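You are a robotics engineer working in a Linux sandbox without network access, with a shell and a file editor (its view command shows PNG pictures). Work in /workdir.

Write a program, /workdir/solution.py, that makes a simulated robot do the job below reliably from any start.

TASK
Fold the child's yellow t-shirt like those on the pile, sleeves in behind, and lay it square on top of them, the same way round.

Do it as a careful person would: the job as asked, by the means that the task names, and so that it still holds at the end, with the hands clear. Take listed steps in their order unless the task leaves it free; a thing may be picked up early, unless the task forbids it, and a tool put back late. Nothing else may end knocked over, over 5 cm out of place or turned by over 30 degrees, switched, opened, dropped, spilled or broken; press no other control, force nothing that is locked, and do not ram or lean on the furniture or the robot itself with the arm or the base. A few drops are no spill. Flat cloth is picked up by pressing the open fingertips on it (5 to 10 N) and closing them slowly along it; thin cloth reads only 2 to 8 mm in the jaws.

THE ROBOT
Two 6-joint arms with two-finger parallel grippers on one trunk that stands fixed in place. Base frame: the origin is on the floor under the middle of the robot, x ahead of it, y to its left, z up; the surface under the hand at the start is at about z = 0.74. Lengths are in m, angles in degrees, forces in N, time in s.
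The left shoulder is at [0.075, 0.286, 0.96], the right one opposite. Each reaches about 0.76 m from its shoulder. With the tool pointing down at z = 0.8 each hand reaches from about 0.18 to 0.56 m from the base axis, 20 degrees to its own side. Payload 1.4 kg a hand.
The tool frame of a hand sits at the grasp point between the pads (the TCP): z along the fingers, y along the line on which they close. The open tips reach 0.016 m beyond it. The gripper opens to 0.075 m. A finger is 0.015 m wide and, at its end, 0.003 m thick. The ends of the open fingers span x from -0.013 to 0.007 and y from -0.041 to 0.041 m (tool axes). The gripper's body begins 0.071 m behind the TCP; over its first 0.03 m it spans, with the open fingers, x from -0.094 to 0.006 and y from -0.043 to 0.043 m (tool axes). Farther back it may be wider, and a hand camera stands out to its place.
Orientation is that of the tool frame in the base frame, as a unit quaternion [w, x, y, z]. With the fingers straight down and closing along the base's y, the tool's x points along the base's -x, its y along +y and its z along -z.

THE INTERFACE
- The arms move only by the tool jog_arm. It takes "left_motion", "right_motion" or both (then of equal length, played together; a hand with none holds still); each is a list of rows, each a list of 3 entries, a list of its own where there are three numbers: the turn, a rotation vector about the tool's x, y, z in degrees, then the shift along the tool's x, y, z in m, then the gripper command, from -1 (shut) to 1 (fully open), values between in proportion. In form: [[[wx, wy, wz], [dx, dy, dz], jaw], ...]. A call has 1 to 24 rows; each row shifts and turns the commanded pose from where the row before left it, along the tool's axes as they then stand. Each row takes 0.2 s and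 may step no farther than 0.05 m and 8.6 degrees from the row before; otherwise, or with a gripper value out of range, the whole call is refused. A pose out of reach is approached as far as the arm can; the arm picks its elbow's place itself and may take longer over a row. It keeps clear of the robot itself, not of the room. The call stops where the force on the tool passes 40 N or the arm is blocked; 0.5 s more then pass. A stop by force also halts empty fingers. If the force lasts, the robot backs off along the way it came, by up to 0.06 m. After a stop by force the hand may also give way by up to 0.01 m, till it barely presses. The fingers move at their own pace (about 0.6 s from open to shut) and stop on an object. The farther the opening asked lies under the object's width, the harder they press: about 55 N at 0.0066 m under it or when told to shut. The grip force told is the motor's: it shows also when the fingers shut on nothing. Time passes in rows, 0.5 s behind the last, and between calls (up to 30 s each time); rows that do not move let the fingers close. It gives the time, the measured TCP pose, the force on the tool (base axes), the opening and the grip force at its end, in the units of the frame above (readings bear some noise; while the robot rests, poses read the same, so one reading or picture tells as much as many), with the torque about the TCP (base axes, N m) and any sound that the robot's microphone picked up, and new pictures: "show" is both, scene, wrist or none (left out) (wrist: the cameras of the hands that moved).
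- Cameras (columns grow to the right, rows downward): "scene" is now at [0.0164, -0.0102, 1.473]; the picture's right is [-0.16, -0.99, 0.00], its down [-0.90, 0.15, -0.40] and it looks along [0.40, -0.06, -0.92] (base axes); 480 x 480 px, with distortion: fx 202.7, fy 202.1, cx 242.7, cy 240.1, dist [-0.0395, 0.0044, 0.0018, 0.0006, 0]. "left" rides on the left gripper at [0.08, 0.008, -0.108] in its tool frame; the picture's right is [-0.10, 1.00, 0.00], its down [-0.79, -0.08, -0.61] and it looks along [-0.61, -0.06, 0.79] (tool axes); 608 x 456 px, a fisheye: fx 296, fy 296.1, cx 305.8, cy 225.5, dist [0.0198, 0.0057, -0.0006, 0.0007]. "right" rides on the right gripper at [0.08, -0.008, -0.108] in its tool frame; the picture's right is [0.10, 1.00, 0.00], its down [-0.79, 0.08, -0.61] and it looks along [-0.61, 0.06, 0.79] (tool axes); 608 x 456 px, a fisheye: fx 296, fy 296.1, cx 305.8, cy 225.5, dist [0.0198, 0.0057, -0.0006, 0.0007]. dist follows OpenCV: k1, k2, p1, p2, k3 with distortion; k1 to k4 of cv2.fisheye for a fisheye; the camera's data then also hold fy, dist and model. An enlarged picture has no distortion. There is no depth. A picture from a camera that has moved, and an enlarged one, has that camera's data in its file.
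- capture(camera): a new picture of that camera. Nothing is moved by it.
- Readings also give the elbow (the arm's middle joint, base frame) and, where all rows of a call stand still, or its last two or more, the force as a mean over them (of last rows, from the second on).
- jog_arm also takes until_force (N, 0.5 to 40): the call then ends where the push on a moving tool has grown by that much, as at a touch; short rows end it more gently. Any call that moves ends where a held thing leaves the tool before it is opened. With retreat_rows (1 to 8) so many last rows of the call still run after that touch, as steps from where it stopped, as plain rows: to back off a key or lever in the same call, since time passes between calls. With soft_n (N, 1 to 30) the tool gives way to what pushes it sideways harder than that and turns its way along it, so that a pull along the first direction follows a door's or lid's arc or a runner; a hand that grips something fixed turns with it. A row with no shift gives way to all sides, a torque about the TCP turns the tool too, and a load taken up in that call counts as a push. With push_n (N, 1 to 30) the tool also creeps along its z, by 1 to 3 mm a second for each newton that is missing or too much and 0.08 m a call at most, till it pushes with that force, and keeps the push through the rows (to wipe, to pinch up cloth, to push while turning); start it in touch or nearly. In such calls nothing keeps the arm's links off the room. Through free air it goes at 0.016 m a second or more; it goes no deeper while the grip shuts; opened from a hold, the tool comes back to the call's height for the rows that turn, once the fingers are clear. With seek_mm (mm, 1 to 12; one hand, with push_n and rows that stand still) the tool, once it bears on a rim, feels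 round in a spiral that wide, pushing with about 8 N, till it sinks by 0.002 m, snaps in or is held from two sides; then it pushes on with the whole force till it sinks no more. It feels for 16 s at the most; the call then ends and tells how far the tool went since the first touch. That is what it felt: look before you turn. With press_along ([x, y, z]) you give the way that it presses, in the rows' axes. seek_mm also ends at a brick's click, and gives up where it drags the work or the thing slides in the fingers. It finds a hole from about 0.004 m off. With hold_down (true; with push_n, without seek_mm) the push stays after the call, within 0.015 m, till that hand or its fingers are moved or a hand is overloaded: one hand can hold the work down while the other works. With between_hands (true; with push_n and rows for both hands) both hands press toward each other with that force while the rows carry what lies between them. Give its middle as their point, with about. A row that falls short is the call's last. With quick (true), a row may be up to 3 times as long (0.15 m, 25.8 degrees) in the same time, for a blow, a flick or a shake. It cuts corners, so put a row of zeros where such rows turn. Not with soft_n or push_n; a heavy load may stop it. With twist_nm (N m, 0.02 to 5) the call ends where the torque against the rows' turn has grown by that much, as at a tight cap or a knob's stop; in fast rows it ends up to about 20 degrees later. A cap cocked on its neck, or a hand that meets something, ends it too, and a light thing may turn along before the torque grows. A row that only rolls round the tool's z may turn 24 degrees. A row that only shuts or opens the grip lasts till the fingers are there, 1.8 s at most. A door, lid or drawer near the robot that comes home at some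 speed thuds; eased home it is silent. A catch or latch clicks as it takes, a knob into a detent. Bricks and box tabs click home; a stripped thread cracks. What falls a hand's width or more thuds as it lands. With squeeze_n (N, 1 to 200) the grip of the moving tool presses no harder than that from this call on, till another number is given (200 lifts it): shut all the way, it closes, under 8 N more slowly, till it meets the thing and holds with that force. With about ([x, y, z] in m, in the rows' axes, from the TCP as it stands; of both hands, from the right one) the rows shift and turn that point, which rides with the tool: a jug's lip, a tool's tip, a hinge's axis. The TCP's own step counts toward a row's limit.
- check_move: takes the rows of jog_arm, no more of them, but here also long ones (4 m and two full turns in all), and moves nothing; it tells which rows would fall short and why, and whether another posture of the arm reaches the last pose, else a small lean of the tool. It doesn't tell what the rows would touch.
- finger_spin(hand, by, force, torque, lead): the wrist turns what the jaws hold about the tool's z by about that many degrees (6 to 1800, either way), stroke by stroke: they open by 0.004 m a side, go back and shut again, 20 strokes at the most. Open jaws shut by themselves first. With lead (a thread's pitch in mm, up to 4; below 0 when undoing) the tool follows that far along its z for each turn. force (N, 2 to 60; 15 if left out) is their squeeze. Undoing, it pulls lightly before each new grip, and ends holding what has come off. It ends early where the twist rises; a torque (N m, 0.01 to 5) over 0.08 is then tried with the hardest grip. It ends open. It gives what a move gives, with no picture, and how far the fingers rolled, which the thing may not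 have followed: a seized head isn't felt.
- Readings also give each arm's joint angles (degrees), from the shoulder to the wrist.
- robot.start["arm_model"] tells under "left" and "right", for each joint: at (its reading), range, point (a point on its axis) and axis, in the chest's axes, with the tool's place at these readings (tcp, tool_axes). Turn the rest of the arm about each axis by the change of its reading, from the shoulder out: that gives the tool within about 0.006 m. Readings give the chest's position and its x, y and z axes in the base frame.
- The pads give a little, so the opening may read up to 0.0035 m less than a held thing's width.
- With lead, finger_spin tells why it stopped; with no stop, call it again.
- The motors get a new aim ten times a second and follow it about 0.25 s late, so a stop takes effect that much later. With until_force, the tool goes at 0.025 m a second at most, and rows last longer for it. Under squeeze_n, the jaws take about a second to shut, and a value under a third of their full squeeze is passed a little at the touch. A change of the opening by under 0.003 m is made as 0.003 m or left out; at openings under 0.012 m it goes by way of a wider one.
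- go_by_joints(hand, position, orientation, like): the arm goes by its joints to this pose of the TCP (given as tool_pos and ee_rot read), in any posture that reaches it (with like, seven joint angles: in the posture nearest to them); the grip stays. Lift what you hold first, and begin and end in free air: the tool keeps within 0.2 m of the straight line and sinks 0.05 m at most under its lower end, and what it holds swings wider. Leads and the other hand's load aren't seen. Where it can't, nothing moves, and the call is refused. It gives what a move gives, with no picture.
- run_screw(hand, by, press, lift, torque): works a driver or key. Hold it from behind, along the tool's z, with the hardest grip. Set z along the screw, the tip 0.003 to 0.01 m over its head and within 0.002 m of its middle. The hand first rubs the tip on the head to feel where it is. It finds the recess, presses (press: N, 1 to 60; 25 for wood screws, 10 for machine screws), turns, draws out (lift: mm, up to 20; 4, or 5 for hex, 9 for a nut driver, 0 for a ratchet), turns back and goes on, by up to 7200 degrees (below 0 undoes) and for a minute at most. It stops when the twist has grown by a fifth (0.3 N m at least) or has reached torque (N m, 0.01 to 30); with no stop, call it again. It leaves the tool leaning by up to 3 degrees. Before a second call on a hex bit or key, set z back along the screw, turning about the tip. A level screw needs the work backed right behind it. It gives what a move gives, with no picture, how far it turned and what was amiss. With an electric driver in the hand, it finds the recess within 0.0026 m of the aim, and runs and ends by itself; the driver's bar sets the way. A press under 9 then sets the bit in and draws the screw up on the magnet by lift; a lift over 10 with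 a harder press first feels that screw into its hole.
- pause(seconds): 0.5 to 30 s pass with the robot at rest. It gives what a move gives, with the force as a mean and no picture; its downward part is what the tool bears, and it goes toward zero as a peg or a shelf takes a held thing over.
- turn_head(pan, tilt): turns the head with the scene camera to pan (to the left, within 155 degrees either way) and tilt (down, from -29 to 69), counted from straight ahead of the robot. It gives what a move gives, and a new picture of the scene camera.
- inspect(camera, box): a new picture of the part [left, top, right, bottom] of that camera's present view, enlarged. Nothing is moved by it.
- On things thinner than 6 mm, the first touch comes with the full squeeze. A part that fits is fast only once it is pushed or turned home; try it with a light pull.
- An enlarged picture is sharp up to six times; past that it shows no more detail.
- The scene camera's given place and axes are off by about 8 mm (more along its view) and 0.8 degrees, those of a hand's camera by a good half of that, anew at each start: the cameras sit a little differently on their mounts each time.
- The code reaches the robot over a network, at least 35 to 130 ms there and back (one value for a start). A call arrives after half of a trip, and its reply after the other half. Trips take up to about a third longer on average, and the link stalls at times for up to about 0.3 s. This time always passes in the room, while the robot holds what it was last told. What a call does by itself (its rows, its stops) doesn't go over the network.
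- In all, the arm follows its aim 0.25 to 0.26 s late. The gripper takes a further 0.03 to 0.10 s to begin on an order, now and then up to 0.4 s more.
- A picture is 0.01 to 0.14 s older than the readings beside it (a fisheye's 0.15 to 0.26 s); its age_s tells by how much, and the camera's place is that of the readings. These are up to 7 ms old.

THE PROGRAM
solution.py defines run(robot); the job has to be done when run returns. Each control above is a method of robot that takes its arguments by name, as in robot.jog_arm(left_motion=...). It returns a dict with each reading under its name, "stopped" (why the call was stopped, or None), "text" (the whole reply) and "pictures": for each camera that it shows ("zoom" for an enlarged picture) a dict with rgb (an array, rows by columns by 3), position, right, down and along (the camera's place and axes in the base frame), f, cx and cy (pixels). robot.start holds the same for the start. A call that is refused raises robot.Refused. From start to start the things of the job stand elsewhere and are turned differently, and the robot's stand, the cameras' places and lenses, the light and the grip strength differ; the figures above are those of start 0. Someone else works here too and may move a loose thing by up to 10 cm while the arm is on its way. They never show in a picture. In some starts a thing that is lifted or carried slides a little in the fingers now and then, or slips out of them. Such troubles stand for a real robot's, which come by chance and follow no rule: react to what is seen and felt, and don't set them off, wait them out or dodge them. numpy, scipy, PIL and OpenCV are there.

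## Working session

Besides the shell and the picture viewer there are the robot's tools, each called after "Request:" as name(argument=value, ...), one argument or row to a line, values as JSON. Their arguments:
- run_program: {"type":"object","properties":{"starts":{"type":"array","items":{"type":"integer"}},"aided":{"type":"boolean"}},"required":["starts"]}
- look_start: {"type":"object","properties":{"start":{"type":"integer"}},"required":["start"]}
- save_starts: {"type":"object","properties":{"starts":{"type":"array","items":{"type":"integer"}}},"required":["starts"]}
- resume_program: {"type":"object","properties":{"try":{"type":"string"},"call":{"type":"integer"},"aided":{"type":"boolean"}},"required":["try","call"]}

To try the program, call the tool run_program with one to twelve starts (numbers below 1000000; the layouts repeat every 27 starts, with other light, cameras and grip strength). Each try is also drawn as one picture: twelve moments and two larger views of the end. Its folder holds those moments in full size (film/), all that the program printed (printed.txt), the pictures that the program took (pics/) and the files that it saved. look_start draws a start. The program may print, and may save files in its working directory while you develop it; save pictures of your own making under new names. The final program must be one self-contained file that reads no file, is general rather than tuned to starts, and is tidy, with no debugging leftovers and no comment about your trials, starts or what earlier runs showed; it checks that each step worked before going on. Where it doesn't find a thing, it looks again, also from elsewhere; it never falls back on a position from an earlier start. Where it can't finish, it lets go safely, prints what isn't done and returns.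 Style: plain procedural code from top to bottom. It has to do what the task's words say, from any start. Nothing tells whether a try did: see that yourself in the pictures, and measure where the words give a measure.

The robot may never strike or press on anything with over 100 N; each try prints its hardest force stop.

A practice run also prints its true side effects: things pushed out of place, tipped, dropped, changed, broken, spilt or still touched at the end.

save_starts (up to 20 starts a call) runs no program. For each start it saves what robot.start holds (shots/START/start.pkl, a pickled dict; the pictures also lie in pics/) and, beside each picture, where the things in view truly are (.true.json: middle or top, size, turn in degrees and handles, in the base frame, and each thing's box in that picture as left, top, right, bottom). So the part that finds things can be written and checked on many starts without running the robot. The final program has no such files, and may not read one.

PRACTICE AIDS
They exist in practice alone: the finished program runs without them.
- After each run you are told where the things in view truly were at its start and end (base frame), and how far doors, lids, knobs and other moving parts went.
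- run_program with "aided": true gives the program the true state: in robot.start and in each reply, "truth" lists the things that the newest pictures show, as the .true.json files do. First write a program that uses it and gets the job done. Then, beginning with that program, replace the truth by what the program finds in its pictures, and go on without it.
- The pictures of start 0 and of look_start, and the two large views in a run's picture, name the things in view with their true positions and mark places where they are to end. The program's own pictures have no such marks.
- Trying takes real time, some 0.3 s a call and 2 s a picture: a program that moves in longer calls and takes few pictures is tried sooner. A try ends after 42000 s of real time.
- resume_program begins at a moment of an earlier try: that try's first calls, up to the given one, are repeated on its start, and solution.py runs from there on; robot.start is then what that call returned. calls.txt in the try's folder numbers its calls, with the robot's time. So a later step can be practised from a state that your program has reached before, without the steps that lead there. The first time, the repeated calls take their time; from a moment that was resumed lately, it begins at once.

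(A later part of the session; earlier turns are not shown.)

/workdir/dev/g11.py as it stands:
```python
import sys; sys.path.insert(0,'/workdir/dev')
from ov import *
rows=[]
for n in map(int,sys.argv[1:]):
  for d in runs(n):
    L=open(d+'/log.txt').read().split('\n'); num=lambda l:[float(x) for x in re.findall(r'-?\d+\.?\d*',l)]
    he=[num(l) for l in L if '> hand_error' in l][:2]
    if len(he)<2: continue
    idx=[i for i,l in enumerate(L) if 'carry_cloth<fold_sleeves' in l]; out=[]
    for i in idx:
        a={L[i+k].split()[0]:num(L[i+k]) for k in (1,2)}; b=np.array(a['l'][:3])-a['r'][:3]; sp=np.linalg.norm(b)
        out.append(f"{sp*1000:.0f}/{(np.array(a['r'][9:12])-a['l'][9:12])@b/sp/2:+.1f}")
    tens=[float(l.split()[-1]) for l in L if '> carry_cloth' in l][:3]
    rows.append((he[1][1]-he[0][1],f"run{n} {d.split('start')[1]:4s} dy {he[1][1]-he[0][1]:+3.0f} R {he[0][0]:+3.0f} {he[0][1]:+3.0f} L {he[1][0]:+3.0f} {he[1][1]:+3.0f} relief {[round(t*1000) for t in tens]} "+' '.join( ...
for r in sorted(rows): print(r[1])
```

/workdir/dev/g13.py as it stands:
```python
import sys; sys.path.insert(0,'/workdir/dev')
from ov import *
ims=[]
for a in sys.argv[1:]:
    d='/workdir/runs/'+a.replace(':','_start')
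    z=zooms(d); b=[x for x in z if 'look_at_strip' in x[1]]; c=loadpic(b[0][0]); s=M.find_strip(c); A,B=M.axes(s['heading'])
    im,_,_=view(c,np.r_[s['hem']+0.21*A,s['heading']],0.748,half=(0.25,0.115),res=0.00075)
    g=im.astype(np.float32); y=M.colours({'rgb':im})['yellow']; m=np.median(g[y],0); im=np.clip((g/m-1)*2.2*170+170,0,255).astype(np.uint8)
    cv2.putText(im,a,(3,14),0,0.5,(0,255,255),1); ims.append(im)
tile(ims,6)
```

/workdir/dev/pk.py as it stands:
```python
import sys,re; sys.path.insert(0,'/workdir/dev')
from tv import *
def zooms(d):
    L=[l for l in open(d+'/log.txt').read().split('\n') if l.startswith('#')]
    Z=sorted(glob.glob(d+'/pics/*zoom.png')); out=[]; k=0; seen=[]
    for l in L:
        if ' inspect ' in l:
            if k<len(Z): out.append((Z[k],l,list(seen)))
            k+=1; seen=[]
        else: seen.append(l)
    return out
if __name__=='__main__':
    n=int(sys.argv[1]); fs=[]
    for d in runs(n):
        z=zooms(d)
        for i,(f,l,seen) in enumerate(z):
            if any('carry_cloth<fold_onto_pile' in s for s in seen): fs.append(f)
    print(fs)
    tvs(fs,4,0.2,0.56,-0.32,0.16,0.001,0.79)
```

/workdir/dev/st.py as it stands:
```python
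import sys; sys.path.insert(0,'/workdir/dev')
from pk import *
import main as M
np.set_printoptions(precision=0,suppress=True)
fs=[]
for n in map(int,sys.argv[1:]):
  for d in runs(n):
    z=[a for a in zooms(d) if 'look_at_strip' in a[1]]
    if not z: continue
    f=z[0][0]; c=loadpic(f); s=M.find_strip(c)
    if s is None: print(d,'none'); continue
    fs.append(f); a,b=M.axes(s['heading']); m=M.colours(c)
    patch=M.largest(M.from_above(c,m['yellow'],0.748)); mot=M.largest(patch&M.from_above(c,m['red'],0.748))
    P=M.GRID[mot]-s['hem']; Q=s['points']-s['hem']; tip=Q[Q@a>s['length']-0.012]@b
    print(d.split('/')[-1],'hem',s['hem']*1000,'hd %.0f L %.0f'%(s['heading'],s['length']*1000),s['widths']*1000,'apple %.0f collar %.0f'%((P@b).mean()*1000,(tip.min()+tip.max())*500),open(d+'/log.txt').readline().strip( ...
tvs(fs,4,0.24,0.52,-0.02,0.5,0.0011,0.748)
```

```bash
cd /workdir; python3 dev/st.py 047 | cut -c1-130; python3 dev/g11.py 47; python3 dev/g13.py 047:648 047:654 047:655 047:671 047:656 047:665 047:650 047:652 047:657 047:660 047:663 047:666
```

```text
047_start648 hem [382.  -1.] hd 86 L 423 [168. 162. 161. 162. 159. 157. 150. 147. 138.] apple 1 collar 2 head turn_head t=1.1 real
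047_start650 hem [369.   1.] hd 84 L 409 [170. 161. 157. 161. 167. 167. 164. 160. 161.] apple -1 collar -1 head turn_head t=1.1 re
047_start652 hem [395. -11.] hd 87 L 436 [184. 185. 183. 180. 176. 172. 168. 162. 154.] apple 2 collar -3 head turn_head t=1.3 rea
047_start654 hem [375.  26.] hd 85 L 426 [172. 171. 168. 166. 165. 167. 165. 148. 144.] apple -2 collar -2 head turn_head t=1.1 re
047_start655 hem [403.   9.] hd 84 L 431 [161. 161. 158. 158. 156. 159. 163. 168. 155.] apple -12 collar -7 head turn_head t=1.2 r
047_start656 hem [377.  -7.] hd 85 L 422 [174. 165. 158. 153. 153. 156. 162. 145. 148.] apple 3 collar -0 head turn_head t=1.2 rea
047_start657 hem [384.   3.] hd 86 L 421 [166. 168. 167. 168. 166. 160. 154. 153. 148.] apple -4 collar -4 head turn_head t=1.2 re
047_start660 hem [380. -10.] hd 86 L 427 [179. 178. 174. 169. 165. 163. 162. 160. 157.] apple 2 collar -0 head turn_head t=1.1 rea
047_start663 hem [382. -12.] hd 86 L 426 [180. 172. 168. 169. 171. 173. 171. 164. 157.] apple -0 collar -3 head turn_head t=1.4 re
047_start665 hem [381.   8.] hd 86 L 418 [186. 182. 176. 171. 167. 160. 160. 157. 146.] apple 5 collar -3 head turn_head t=1.3 rea
047_start666 hem [374.  10.] hd 86 L 418 [166. 171. 169. 171. 172. 169. 167. 163. 146.] apple 5 collar 0 head turn_head t=1.3 real
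047_start671 hem [402. -13.] hd 87 L 426 [173. 170. 169. 160. 156. 154. 154. 152. 156.] apple -16 collar -4 head turn_head t=1.1 r
run47 648  dy -17 R  -7 +15 L +12  -2 relief [0, 0, 0] 369/-0.1 369/-0.9 367/+0.6 363/+1.3 368/+2.5
run47 656  dy  +2 R  -3  +2 L +28  +4 relief [42, 24, 3] 337/+3.6 337/+3.8 348/+7.5 332/+2.2 322/+3.4
run47 652  dy  +6 R +18 -11 L +31  -5 relief [0, 0, 0] 362/-0.5 366/-0.7 367/+0.3 365/-0.1 368/+3.5
run47 665  dy  +8 R -15  -1 L  -5  +7 relief [0, 8, 0] 360/+1.8 366/+0.7 371/+3.5 362/+0.6 365/+3.3
run47 657  dy +17 R  -1 -11 L  -5  +6 relief [0, 0, 0] 369/-1.1 371/-0.9 367/-0.7 358/-1.4 372/+2.3
run47 654  dy +19 R  +0 -13 L +13  +6 relief [0, 0, 0] 357/+0.7 364/+0.5 370/+2.0 366/+1.6 370/+4.4
run47 663  dy +19 R  -0 -32 L  +0 -13 relief [0, 7, 10] 356/+2.3 353/+1.5 365/+3.3 356/+4.0 350/+4.3
run47 660  dy +24 R  -6 -27 L  +4  -3 relief [19, 12, 0] 354/+1.8 354/+2.1 366/+4.4 349/+0.6 345/+3.6
run47 666  dy +28 R -18 -19 L -13  +9 relief [0, 0, 0] 359/+0.8 365/+0.2 369/+0.9 367/-0.0 371/+3.7
run47 655  dy +34 R +27 -17 L +34 +17 relief [0, 7, 11] 355/+0.9 358/+1.0 362/+3.3 355/+4.2 350/+5.5
run47 671  dy +36 R +20 -31 L +34  +5 relief [59, 32, 7] 332/+5.0 333/+6.1 343/+9.5 314/+3.3 295/+0.8
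run47 650  dy +41 R  -9 -41 L  +1  -0 relief [21, 26, 6] 353/+3.5 345/+2.5 356/+3.5 367/+7.9 345/+3.0 340/+4.2
```

View /tmp/a.png

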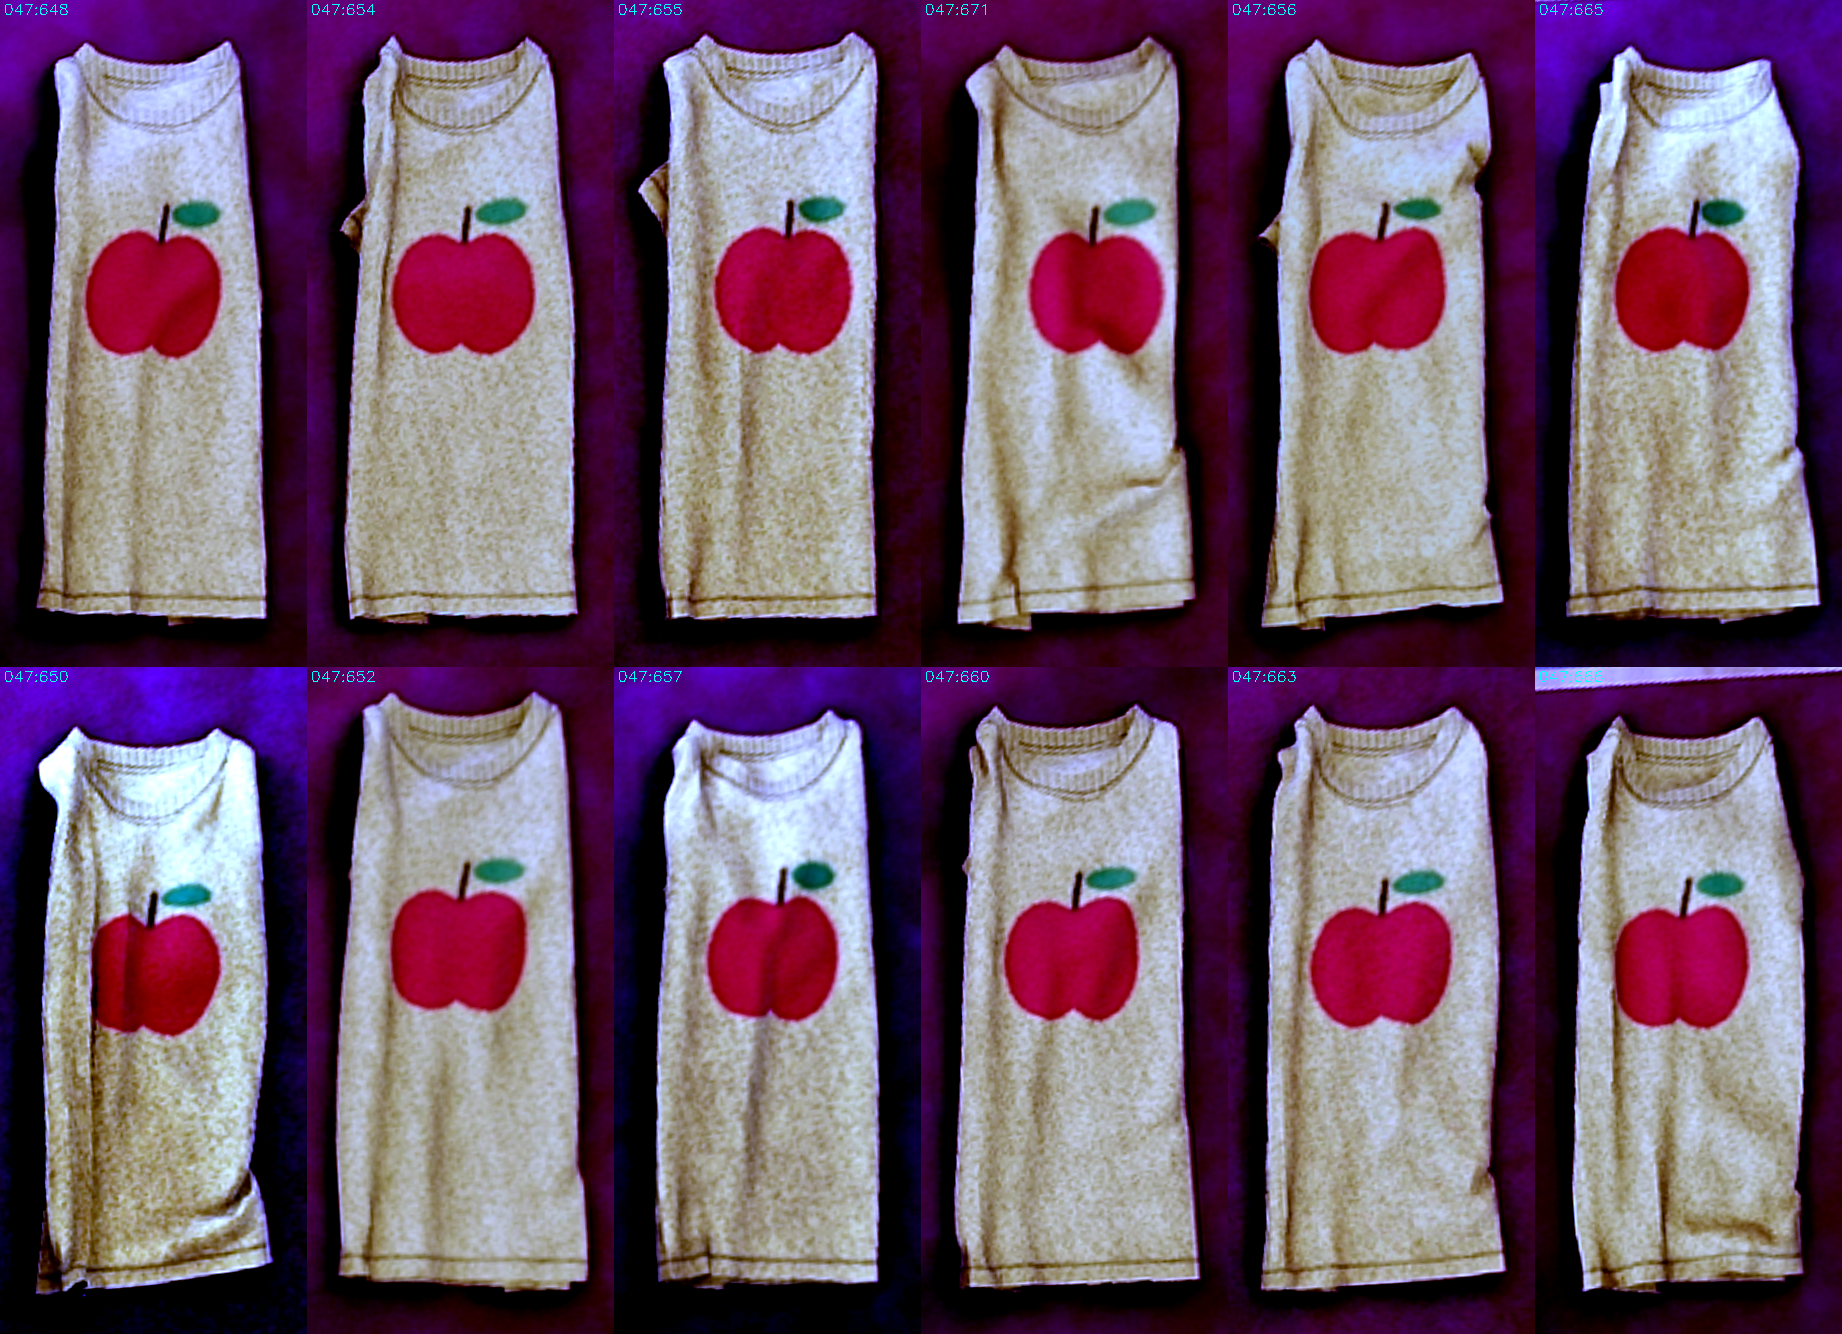

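```bash
cd /workdir; for s in 671 656 650; do echo == $s; grep -A3 -E "pinch<|take_fold_line<|carry_cloth<" runs/047_start$s/log.txt | grep -v "^--" | grep -v "pause\|q=\[" | cut -c1-130 | tail -42; done
```

```text
== 671
     r p=[0.268 0.159 0.78 ] e=[  7.   4. -13.] rot=[ 0. -2. -1.] F=[2.2, 2.4, -0.8] w=58.1
#20 jog_arm pinch<take<take_hem t=37.1 real=545
     r p=[0.26  0.152 0.775] e=[-1. -3.  5.] rot=[-1. -1. -0.] F=[-0.2, -0.4, -0.2] w=58.1
#21 jog_arm pinch<take<take_hem t=53.8 real=1135
     r p=[0.258 0.159 0.76 ] e=[ -2.   7. -16.] rot=[2. 2. 0.] F=[-1.1, -2.2, 10.5] w=3.0
#22 jog_arm take_fold_line<fold_sleeves<fold_sleeves t=55.2 real=1182
     r p=[0.269 0.133 0.783] e=[ -4. -12. -17.] rot=[-5.  0. -0.] F=[1.4, 1.8, -1.0] w=3.0
#23 jog_arm reach_over<take<take_fold_line t=58.9 real=1282
     l p=[0.632 0.152 0.842] e=[4. 2. 9.] rot=[-1.  1. -0.] F=[0.2, -0.6, 0.6] w=50.2
#26 jog_arm pinch<take<take_fold_line t=61.4 real=1343
     l p=[0.586 0.147 0.781] e=[-9.  2. -8.] rot=[ 1.  3. -0.] F=[2.6, -0.6, -1.7] w=50.2
#27 jog_arm pinch<take<take_fold_line t=62.4 real=1365
     l p=[0.603 0.142 0.776] e=[ 9. -2. 10.] rot=[-0. -2.  0.] F=[0.8, 0.3, 1.6] w=50.2
#28 jog_arm pinch<take<take_fold_line t=65.8 real=1448
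     l p=[0.616 0.141 0.754] e=[ 12.  -1. -22.] rot=[-1. -3.  1.] F=[-2.9, 0.1, 8.3] w=2.6
#29 jog_arm set_jaws<pinch<take t=67.1 real=1477
     l p=[0.619 0.138 0.755] e=[ 3. -3.  1.] rot=[-0. -1. -0.] F=[-1.1, -0.7, 8.7] w=49.8
#30 jog_arm pinch<take<take_fold_line t=67.9 real=1489
     l p=[0.594 0.148 0.778] e=[ -0.   3. -11.] rot=[1. 0. 0.] F=[-0.6, 0.1, -1.6] w=57.8
#31 jog_arm pinch<take<take_fold_line t=68.8 real=1502
     l p=[0.582 0.148 0.768] e=[-12.   3.   3.] rot=[ 0.  3. -0.] F=[-0.9, 0.7, 0.3] w=57.8
#32 jog_arm pinch<take<take_fold_line t=72.4 real=1555
     l p=[0.594 0.146 0.755] e=[ 12.  -2. -14.] rot=[-0. -3.  0.] F=[-2.0, 0.4, 11.8] w=3.6
#33 jog_arm carry_cloth<fold_sleeves<fold_sleeves t=77.9 real=1639
     l p=[0.361 0.356 1.095] e=[  3. -13.  -7.] rot=[-4.  3. -1.] F=[0.2, -5.6, 1.3] w=3.3
     r p=[0.29  0.032 1.11 ] e=[ 4. 22. 10.] rot=[ 7. -1.  1.] F=[0.3, 4.4, -2.8] w=3.0
#34 jog_arm carry_cloth<fold_sleeves<fold_sleeves t=78.8 real=1654
     l p=[0.323 0.397 1.096] e=[-2. -4.  2.] rot=[-1. -0.  0.] F=[0.7, -7.3, 0.6] w=3.3
     r p=[0.284 0.067 1.109] e=[-2.  2. -4.] rot=[0. 1. 1.] F=[-0.2, 5.1, -1.3] w=3.0
   > carry_cloth 0.0587
#35 jog_arm carry_cloth<fold_sleeves<fold_sleeves t=81.8 real=1702
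     l p=[0.545 0.345 0.899] e=[ 3. 10. -1.] rot=[-2. -0. -1.] F=[-3.7, -9.5, -1.1] w=3.3
     r p=[0.512 0.004 0.905] e=[  3. -23.   4.] rot=[ 2. -2.  1.] F=[-0.8, 9.3, 1.2] w=3.0
   > carry_cloth 0.0319
#36 jog_arm carry_cloth<fold_sleeves<fold_sleeves t=83.5 real=1735
     l p=[0.451 0.331 0.833] e=[ 0. 20. -6.] rot=[3. 1. 1.] F=[2.0, -4.6, -1.2] w=3.3
     r p=[0.418 0.019 0.826] e=[ -2. -21. -12.] rot=[-3.  2. -1.] F=[-2.3, 2.5, 1.1] w=3.0
   > carry_cloth 0.0073
#37 jog_arm carry_cloth<fold_sleeves<fold_sleeves t=85.1 real=1768
     l p=[0.344 0.327 0.769] e=[ 3. 14. -1.] rot=[ 3. -0.  1.] F=[1.7, -2.3, -0.5] w=3.3
     r p=[0.323 0.033 0.775] e=[  5. -16.   4.] rot=[-4. -2. -0.] F=[-1.9, -0.4, 0.8] w=2.6
   > carry_cloth 0
== 656
     r p=[0.247 0.107 0.793] e=[-2. -3.  0.] rot=[-0.  0.  0.] F=[1.1, -0.2, 1.1] w=49.9
#9 jog_arm pinch<take<take_hem t=15.4 real=56
     r p=[0.247 0.108 0.773] e=[-2. -1.  3.] rot=[-0.  0. -0.] F=[-0.1, -0.5, 0.5] w=49.9
#10 jog_arm pinch<take<take_hem t=19.1 real=274
     r p=[0.245 0.115 0.764] e=[-2.  6. -9.] rot=[ 2.  1. -1.] F=[2.1, 1.1, 10.0] w=3.4
#11 jog_arm take_fold_line<fold_sleeves<fold_sleeves t=20.6 real=361
     r p=[0.26  0.091 0.792] e=[ -1. -10. -12.] rot=[-4. -0. -1.] F=[0.7, 1.3, -1.4] w=3.1
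#12 jog_arm reach_over<take<take_fold_line t=24.5 real=544
     l p=[0.592 0.141 0.839] e=[-3.  3.  5.] rot=[-0.  2. -1.] F=[0.4, 0.1, 0.7] w=49.9
#15 jog_arm pinch<take<take_fold_line t=27.2 real=668
     l p=[0.561 0.135 0.781] e=[-6.  2. -7.] rot=[ 1.  2. -0.] F=[3.1, -0.7, -0.4] w=49.9
#16 jog_arm pinch<take<take_fold_line t=28.2 real=713
     l p=[0.57  0.132 0.772] e=[ 4. -2.  6.] rot=[ 0. -1.  0.] F=[0.5, 0.1, 0.3] w=49.9
#17 jog_arm pinch<take<take_fold_line t=36.1 real=999
     l p=[0.586 0.128 0.747] e=[ 16.  -3. -25.] rot=[-1. -4.  0.] F=[-4.2, 2.7, 7.8] w=2.6
#18 jog_arm set_jaws<pinch<take t=37.3 real=1048
     l p=[0.588 0.127 0.747] e=[ 2. -1.  0.] rot=[-0. -1.  0.] F=[-1.2, -0.2, 7.2] w=49.9
#19 jog_arm pinch<take<take_fold_line t=38.3 real=1084
     l p=[0.562 0.137 0.776] e=[ -5.   4. -13.] rot=[1. 2. 0.] F=[-0.2, 0.3, -0.7] w=57.7
#20 jog_arm pinch<take<take_fold_line t=39.4 real=1121
     l p=[0.557 0.136 0.769] e=[-9.  3.  4.] rot=[ 0.  2. -0.] F=[-0.2, 0.6, -0.3] w=57.7
#21 jog_arm pinch<take<take_fold_line t=42.2 real=1222
     l p=[0.569 0.133 0.748] e=[ 12.  -3. -21.] rot=[-0. -3.  0.] F=[-3.0, 0.0, 11.1] w=3.4
#22 jog_arm carry_cloth<fold_sleeves<fold_sleeves t=47.7 real=1405
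     l p=[0.345 0.363 1.097] e=[  1. -10.  -5.] rot=[-3.  3. -1.] F=[-0.6, -4.6, 1.1] w=3.1
     r p=[0.281 0.032 1.101] e=[-1. 21.  1.] rot=[7. 1. 2.] F=[0.6, 2.5, -1.8] w=3.1
#23 jog_arm carry_cloth<fold_sleeves<fold_sleeves t=48.5 real=1431
     l p=[0.323 0.385 1.099] e=[ 1. -2.  1.] rot=[-0. -0.  0.] F=[-0.4, -4.9, 0.4] w=3.1
     r p=[0.277 0.051 1.1  ] e=[-0.  2. -2.] rot=[ 0.  0. -0.] F=[0.0, 2.7, -2.7] w=3.1
   > carry_cloth 0.042
#24 jog_arm carry_cloth<fold_sleeves<fold_sleeves t=51.6 real=1492
     l p=[0.547 0.338 0.904] e=[3. 3. 4.] rot=[-3. -0. -1.] F=[-3.9, -7.5, -1.5] w=3.1
     r p=[ 0.518 -0.009  0.911] e=[  8. -22.  11.] rot=[ 1. -2.  1.] F=[-0.3, 7.3, 0.1] w=3.1
   > carry_cloth 0.024
#25 jog_arm carry_cloth<fold_sleeves<fold_sleeves t=53.4 real=1525
     l p=[0.453 0.333 0.832] e=[ 0. 14. -7.] rot=[3. 1. 1.] F=[2.8, -4.4, -1.1] w=3.1
     r p=[0.429 0.002 0.836] e=[  6. -21.  -3.] rot=[-4. -2. -2.] F=[-1.6, 0.3, 0.9] w=3.1
   > carry_cloth 0.0027
#26 jog_arm carry_cloth<fold_sleeves<fold_sleeves t=55.2 real=1561
     l p=[0.345 0.337 0.77 ] e=[ 1. 12. -0.] rot=[2. 1. 0.] F=[0.8, -1.8, -0.5] w=3.1
     r p=[0.311 0.017 0.772] e=[ -8. -14.   2.] rot=[-3.  2.  0.] F=[2.8, 4.8, 0.1] w=3.1
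   > carry_cloth 0.0075
== 650
#11 jog_arm set_jaws<pinch<take t=19.9 real=323
     r p=[0.287 0.111 0.763] e=[-4. -8.  1.] rot=[-2.  1.  0.] F=[2.7, -0.3, 13.0] w=49.3
#12 jog_arm pinch<take<take_hem t=21.2 real=371
     r p=[0.293 0.114 0.783] e=[  2.   4. -10.] rot=[ 1. -1.  0.] F=[0.6, -0.1, -1.7] w=58.3
#13 jog_arm pinch<take<take_hem t=22.2 real=374
     r p=[0.29  0.108 0.776] e=[-0. -3.  6.] rot=[-0. -0. -0.] F=[0.2, -0.7, 1.2] w=58.3
#14 jog_arm pinch<take<take_hem t=26.0 real=530
     r p=[0.288 0.114 0.763] e=[ -2.   6. -13.] rot=[ 2.  1. -0.] F=[2.7, 1.9, 9.3] w=4.0
#15 jog_arm take_fold_line<fold_sleeves<fold_sleeves t=27.4 real=591
     r p=[0.302 0.086 0.791] e=[ -0. -12. -12.] rot=[-5.  0. -1.] F=[1.8, 0.4, -1.0] w=4.0
#16 jog_arm reach_over<take<take_fold_line t=31.4 real=718
     l p=[0.633 0.062 0.837] e=[2. 4. 4.] rot=[ 0.  1. -1.] F=[-2.3, 1.5, 0.0] w=49.9
#19 jog_arm pinch<take<take_fold_line t=33.9 real=779
     l p=[0.629 0.056 0.787] e=[-1. -1. -1.] rot=[-1.  0.  0.] F=[-0.6, 0.8, 0.1] w=49.9
#20 jog_arm pinch<take<take_fold_line t=34.9 real=809
     l p=[0.633 0.057 0.768] e=[2. 1. 3.] rot=[ 0. -1.  0.] F=[-0.8, -0.2, 1.9] w=49.9
#21 jog_arm pinch<take<take_fold_line t=38.5 real=938
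     l p=[0.648 0.051 0.765] e=[16. -6. -4.] rot=[-1. -4.  0.] F=[-1.5, -1.4, 9.7] w=3.4
#22 jog_arm carry_cloth<fold_sleeves<fold_sleeves t=42.3 real=1082
     l p=[0.537 0.155 1.077] e=[ 179. -215.  -25.] rot=[  7.  -5. -35.] F=[-4.1, -1.2, -2.0] w=3.3
     r p=[ 0.278 -0.085  1.09 ] e=[ -5. -98.  -9.] rot=[ 18.  19. -24.] F=[1.8, 2.8, -1.3] w=4.0
     TEXT left hand out of reach, approached as far as the arm can: row 16 (row 16: joint 4 at its end (1 is at the shoulder); sho
#23 jog_arm carry_cloth<fold_sleeves<fold_sleeves t=45.5 real=1187
     l p=[0.323 0.39  1.112] e=[  3. -26.  10.] rot=[ 2.  1. -2.] F=[0.1, -2.7, 0.3] w=3.3
     r p=[0.263 0.051 1.093] e=[-15.   2.  -5.] rot=[1. 2. 2.] F=[0.8, 2.3, -0.1] w=3.9
     TEXT left hand out of reach, approached as far as the arm can: row 12 (row 12: joint 4 at its end (1 is at the shoulder); sho
#24 jog_arm carry_cloth<fold_sleeves<fold_sleeves t=46.3 real=1208
     l p=[0.312 0.409 1.1  ] e=[-8. -6. -2.] rot=[-2.  2.  0.] F=[0.5, -5.6, 1.4] w=3.3
     r p=[0.276 0.055 1.095] e=[-2.  7. -2.] rot=[2. 0. 1.] F=[-0.2, 1.5, -2.2] w=3.9
   > carry_cloth 0.0213
#25 jog_arm carry_cloth<fold_sleeves<fold_sleeves t=49.5 real=1305
     l p=[0.561 0.381 0.911] e=[15.  7. 11.] rot=[-2. -2. -1.] F=[-4.0, -7.9, -1.4] w=3.3
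     r p=[0.522 0.016 0.913] e=[ 13. -15.  13.] rot=[ 2. -2.  1.] F=[0.4, 7.6, 0.5] w=3.7
   > carry_cloth 0.0257
#26 jog_arm carry_cloth<fold_sleeves<fold_sleeves t=51.1 real=1359
     l p=[0.451 0.368 0.835] e=[-3. 11. -4.] rot=[2. 2. 2.] F=[1.6, -4.5, -0.6] w=3.3
     r p=[0.43  0.024 0.84 ] e=[  6. -15.  -0.] rot=[-3. -2. -2.] F=[-0.2, 1.7, 0.4] w=3.9
   > carry_cloth 0.0061
#27 jog_arm carry_cloth<fold_sleeves<fold_sleeves t=52.9 real=1413
     l p=[0.349 0.372 0.766] e=[ 3. 12. -4.] rot=[ 2. -1.  0.] F=[1.5, -3.6, 1.0] w=3.3
     r p=[0.308 0.035 0.771] e=[-10. -13.   1.] rot=[-3.  2.  0.] F=[1.7, 4.8, -1.3] w=3.9
   > carry_cloth 0.0108
```

```bash
cd /workdir; for f in runs/04[567]*/log.txt; do awk -v f=$f '/^#/{h=$3} /TEXT/{print f, h, substr($0,1,170)}' $f; done | sed 's/runs\///; s/\/log.txt//' | cut -c1-220; grep -n "start=\|start\b" dev/main.py | head; echo; for f in runs/04[567]*/log.txt; do echo -n "$(grep -c 'set_jaws<pinch' $f) "; done
```

```text
045_start594 carry_cloth<fold_sleeves      TEXT left hand out of reach, approached as far as the arm can: row 16 (row 16: joint 4 at its end (1 is at the shoulder); short by 0.009 m and 2.0 degrees)
045_start604 reach_over<wipe_right<take_fold_line      TEXT right hand out of reach, approached as far as the arm can: row 18 (row 18: the arm can't take that pose from this posture; short by 0.013 m and 2.0 degrees)
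045_start604 stand_aside<wipe_right<take_fold_line      TEXT right hand out of reach, approached as far as the arm can: row 4 (row 4: joint 4 at its end (1 is at the shoulder); short by 0.007 m and 1.0 degrees)
045_start604 carry_cloth<fold_sleeves      TEXT left hand out of reach, approached as far as the arm can: row 17 (row 17: joint 4 at its end (1 is at the shoulder); short by 0.02 m and 4.0 degrees)
045_start604 push_pile<slide_pile<bring_pile      TEXT right hand out of reach, approached as far as the arm can: row 2 (row 2: the arm can't take that pose from this posture; short by 0.023 m and 1.0 degrees)
045_start604 push_pile<slide_pile<bring_pile      TEXT right hand out of reach, approached as far as the arm can: row 1 (row 1: the arm can't take that pose from this posture; short by 0.021 m and 1.0 degrees)
045_start604 push_pile<slide_pile<bring_pile      TEXT right hand out of reach, approached as far as the arm can: row 1 (row 1: the arm can't take that pose from this posture; short by 0.026 m and 1.0 degrees)
045_start604 push_pile<slide_pile<bring_pile      TEXT right hand out of reach, approached as far as the arm can: row 1 (row 1: the arm can't take that pose from this posture; short by 0.028 m and 1.0 degrees)
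045_start604 push_pile<slide_pile<bring_pile      TEXT right hand out of reach, approached as far as the arm can: row 1 (row 1: the arm can't take that pose from this posture; short by 0.034 m and 2.0 degrees)
045_start604 push_pile<slide_pile<bring_pile      TEXT right hand out of reach, approached as far as the arm can: row 1 (row 1: the arm can't take that pose from this posture; short by 0.034 m and 2.0 degrees)
045_start604 push_pile<slide_pile<bring_pile      TEXT right hand out of reach, approached as far as the arm can: row 1 (row 1: the arm can't take that pose from this posture; short by 0.033 m and 2.0 degrees)
045_start604 push_pile<slide_pile<bring_pile      TEXT right hand out of reach, approached as far as the arm can: row 1 (row 1: the arm can't take that pose from this posture; short by 0.033 m and 2.0 degrees)
045_start604 push_pile<slide_pile<bring_pile      TEXT right hand out of reach, approached as far as the arm can: row 3 (row 3: the arm can't take that pose from this posture; short by 0.006 m and 1.0 degrees)
045_start604 push_pile<slide_pile<bring_pile      TEXT right hand out of reach, approached as far as the arm can: row 1 (row 1: the arm can't take that pose from this posture; short by 0.033 m and 5.0 degrees)
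045_start604 push_pile<slide_pile<bring_pile      TEXT right hand out of reach, approached as far as the arm can: row 1 (row 1: the arm can't take that pose from this posture; short by 0.031 m and 5.0 degrees)
045_start604 push_pile<slide_pile<bring_pile      TEXT right hand out of reach, approached as far as the arm can: row 1 (row 1: the arm can't take that pose from this posture; short by 0.033 m and 4.0 degrees)
045_start604 stand_aside<slide_pile<return_pile      TEXT right hand out of reach, approached as far as the arm can: row 3 (row 3: joint 4 at its end (1 is at the shoulder); short by 0.008 m and 8.0 degrees)
045_start604 stand_aside<slide_pile<return_pile      TEXT right hand out of reach, approached as far as the arm can: row 5 (row 5: joint 6 at its end (1 is at the shoulder); short by 0.011 m and 4.0 degrees)
045_start604 stand_aside<slide_pile<return_pile      TEXT right hand out of reach, approached as far as the arm can: row 1 (row 1: joint 6 at its end (1 is at the shoulder); short by 0.024 m and 8.0 degrees)
045_start604 stand_aside<slide_pile<return_pile      TEXT right hand out of reach, approached as far as the arm can: row 1 (row 1: joint 6 at its end (1 is at the shoulder); short by 0.025 m and 8.0 degrees)
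045_start605 carry_cloth<fold_sleeves      TEXT left hand out of reach, approached as far as the arm can: row 17 (row 17: joint 4 at its end (1 is at the shoulder); short by 0.021 m and 4.0 degrees)
045_start605 carry_cloth<fold_sleeves      TEXT left hand out of reach, approached as far as the arm can: row 6 (row 6: joint 4 at its end (1 is at the shoulder); short by 0.018 m and 3.0 degrees)
045_start607 carry_cloth<fold_sleeves      TEXT left hand out of reach, approached as far as the arm can: row 13 (row 13: joint 4 at its end (1 is at the shoulder); short by 0.011 m and 1.0 degrees)
045_start610 carry_cloth<fold_sleeves      TEXT left hand out of reach, approached as far as the arm can: row 16 (row 16: joint 4 at its end (1 is at the shoulder); short by 0.019 m and 4.0 degrees)
045_start617 let_go      TEXT left hand out of reach, approached as far as the arm can: row 1 (row 1: joint 4 at its end (1 is at the shoulder); short by 0.012 m and 0.0 degrees) | right han
045_start617 let_go      TEXT left hand out of reach, approached as far as the arm can: row 1 (row 1: joint 4 at its end (1 is at the shoulder); short by 0.02 m and 0.0 degrees) | right hand
045_start617 let_go      TEXT left hand out of reach, approached as far as the arm can: row 1 (row 1: joint 4 at its end (1 is at the shoulder); short by 0.021 m and 0.0 degrees) | right han
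045_start617 let_go      TEXT left hand out of reach, approached as far as the arm can: row 1 (row 1: joint 4 at its end (1 is at the shoulder); short by 0.021 m and 0.0 degrees) | right han
045_start617 stand_aside<let_go      TEXT right hand out of reach, approached as far as the arm can: row 1 (row 1: joint 4 at its end (1 is at the shoulder); short by 0.009 m and 4.0 degrees)
045_start617 stand_aside<let_go      TEXT right hand out of reach, approached as far as the arm can: row 9 (row 9: joint 4 at its end (1 is at the shoulder); short by 0.044 m and 4.0 degrees)
045_start620 push_pile<slide_pile<return_pile      TEXT right hand out of reach, approached as far as the arm can: row 2 (row 2: joint 6 at its end (1 is at the shoulder); short by 0.006 m and 2.0 degrees)
045_start620 push_pile<slide_pile<return_pile      TEXT right hand out of reach, approached as far as the arm can: row 1 (row 1: joint 6 at its end (1 is at the shoulder); short by 0.01 m and 2.0 degrees)
046_start648 push_pile<slide_pile<return_pile      TEXT right hand out of reach, approached as far as the arm can: row 4 (row 4: joint 6 at its end (1 is at the shoulder); short by 0.005 m and 5.0 degrees)
046_start650 carry_cloth<fold_sleeves      TEXT left hand out of reach, approached as far as the arm can: row 16 (row 16: joint 4 at its end (1 is at the shoulder); short by 0.03 m and 5.0 degrees)
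046_start650 stand_aside<slide_pile<return_pile      TEXT right hand out of reach, approached as far as the arm can: row 5 (row 5: joint 4 at its end (1 is at the shoulder); short by 0.014 m and 8.0 degrees)
046_start650 stand_aside<slide_pile<return_pile      TEXT right hand out of reach, approached as far as the arm can: row 7 (row 7: joint 4 at its end (1 is at the shoulder); short by 0.012 m and 3.0 degrees)
046_start656 set_jaws<fold_onto_pile      TEXT left hand out of reach, approached as far as the arm can: row 1 (row 1: the arm can't take that pose from this posture; short by 0.0 m and 3.0 degrees)
046_start663 carry_cloth<fold_sleeves      TEXT left hand out of reach, approached as far as the arm can: row 17 (row 17: joint 4 at its end (1 is at the shoulder); short by 0.02 m and 4.0 degrees)
046_start665 carry_cloth<fold_sleeves      TEXT left hand out of reach, approached as far as the arm can: row 16 (row 16: joint 4 at its end (1 is at the shoulder); short by 0.019 m and 4.0 degrees)
046_start666 carry_cloth<fold_sleeves      TEXT left hand out of reach, approached as far as the arm can: row 13 (row 13: the arm can't take that pose from this posture; short by 0.022 m and 2.0 degrees)
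046_start671 push_pile<slide_pile<return_pile      TEXT right hand out of reach, approached as far as the arm can: row 4 (row 4: joint 6 at its end (1 is at the shoulder); short by 0.005 m and 6.0 degrees)
046_start671 reach_over<push_pile<slide_pile      TEXT right hand out of reach, approached as far as the arm can: row 1 (row 1: joint 4 at its end (1 is at the shoulder); short by 0.007 m and 2.0 degrees)
046_start671 reach_over<push_pile<slide_pile      TEXT right hand out of reach, approached as far as the arm can: row 1 (row 1: joint 4 at its end (1 is at the shoulder); short by 0.008 m and 3.0 degrees)
046_start671 reach_over<push_pile<slide_pile      TEXT right hand out of reach, approached as far as the arm can: row 1 (row 1: joint 4 at its end (1 is at the shoulder); short by 0.02 m and 6.0 degrees)
046_start671 push_pile<slide_pile<return_pile      TEXT right hand out of reach, approached as far as the arm can: row 1 (row 1: joint 4 at its end (1 is at the shoulder); short by 0.015 m and 5.0 degrees)
046_start671 stand_aside<slide_pile<return_pile      TEXT right hand out of reach, approached as far as the arm can: row 5 (row 5: joint 4 at its end (1 is at the shoulder); short by 0.018 m and 8.0 degrees)
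046_start671 stand_aside<slide_pile<return_pile      TEXT right hand out of reach, approached as far as the arm can: row 9 (row 9: joint 4 at its end (1 is at the shoulder); short by 0.02 m and 4.0 degrees)
047_start650 carry_cloth<fold_sleeves<fold_sleeves      TEXT left hand out of reach, approached as far as the arm can: row 16 (row 16: joint 4 at its end (1 is at the shoulder); short by 0.03 m and 5.0 degrees)
047_start650 carry_cloth<fold_sleeves<fold_sleeves      TEXT left hand out of reach, approached as far as the arm can: row 12 (row 12: joint 4 at its end (1 is at the shoulder); short by 0.028 m and 3.0 degrees)
047_start654 carry_cloth<fold_sleeves<fold_sleeves      TEXT left hand out of reach, approached as far as the arm can: row 15 (row 15: joint 4 at its end (1 is at the shoulder); short by 0.009 m and 2.0 degrees)
047_start655 set_jaws<fold_sleeves<fold_sleeves      TEXT right hand out of reach, approached as far as the arm can: row 1 (row 1: the arm can't take that pose from this posture; short by 0.0 m and 3.0 degrees)
047_start663 carry_cloth<fold_sleeves<fold_sleeves      TEXT left hand out of reach, approached as far as the arm can: row 17 (row 17: joint 4 at its end (1 is at the shoulder); short by 0.03 m and 5.0 degrees)
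047_start665 carry_cloth<fold_sleeves<fold_sleeves      TEXT left hand out of reach, approached as far as the arm can: row 16 (row 16: joint 4 at its end (1 is at the shoulder); short by 0.029 m and 5.0 degrees)
047_start666 carry_cloth<fold_sleeves<fold_sleeves      TEXT left hand out of reach, approached as far as the arm can: row 15 (row 15: joint 4 at its end (1 is at the shoulder); short by 0.009 m and 2.0 degrees)
047_start671 stand_aside<fold_sleeves<fold_sleeves      TEXT right hand out of reach, approached as far as the arm can: row 24 (row 24: joint 4 at its end (1 is at the shoulder); short by 0.019 m and 4.0 degrees)
201:def rows_through(keys, step, start=None):
203:    last = {hand: start[hand][:2] if start else pose(hand) for hand in keys[0]}
687:    start = held["left"][0] - (span + 0.03) * axes(heading)[0]
688:    lift = [hold(start, heading, 0.10, 33), hold(np.array([0.25, start[1] / 2 - 0.04]), 25, 0.2, 33),
760:    start = (held["left"][0] + held["right"][0]) / 2
762:    way = np.linalg.norm(end - start)
775:            xy = blend(start, end) - SIDE[hand] * aside - blend(held[hand][2], end_shift[hand])
1048:    now.update(robot.start, left_asked=FULL, right_asked=FULL, left_errors=[], right_errors=[])

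0 0 0 0 0 2 0 0 0 0 0 0 0 0 0 0 0 0 0 0 1 0 0 0 0 1 0 0 0 1 0 0 0 0 0 2 
```

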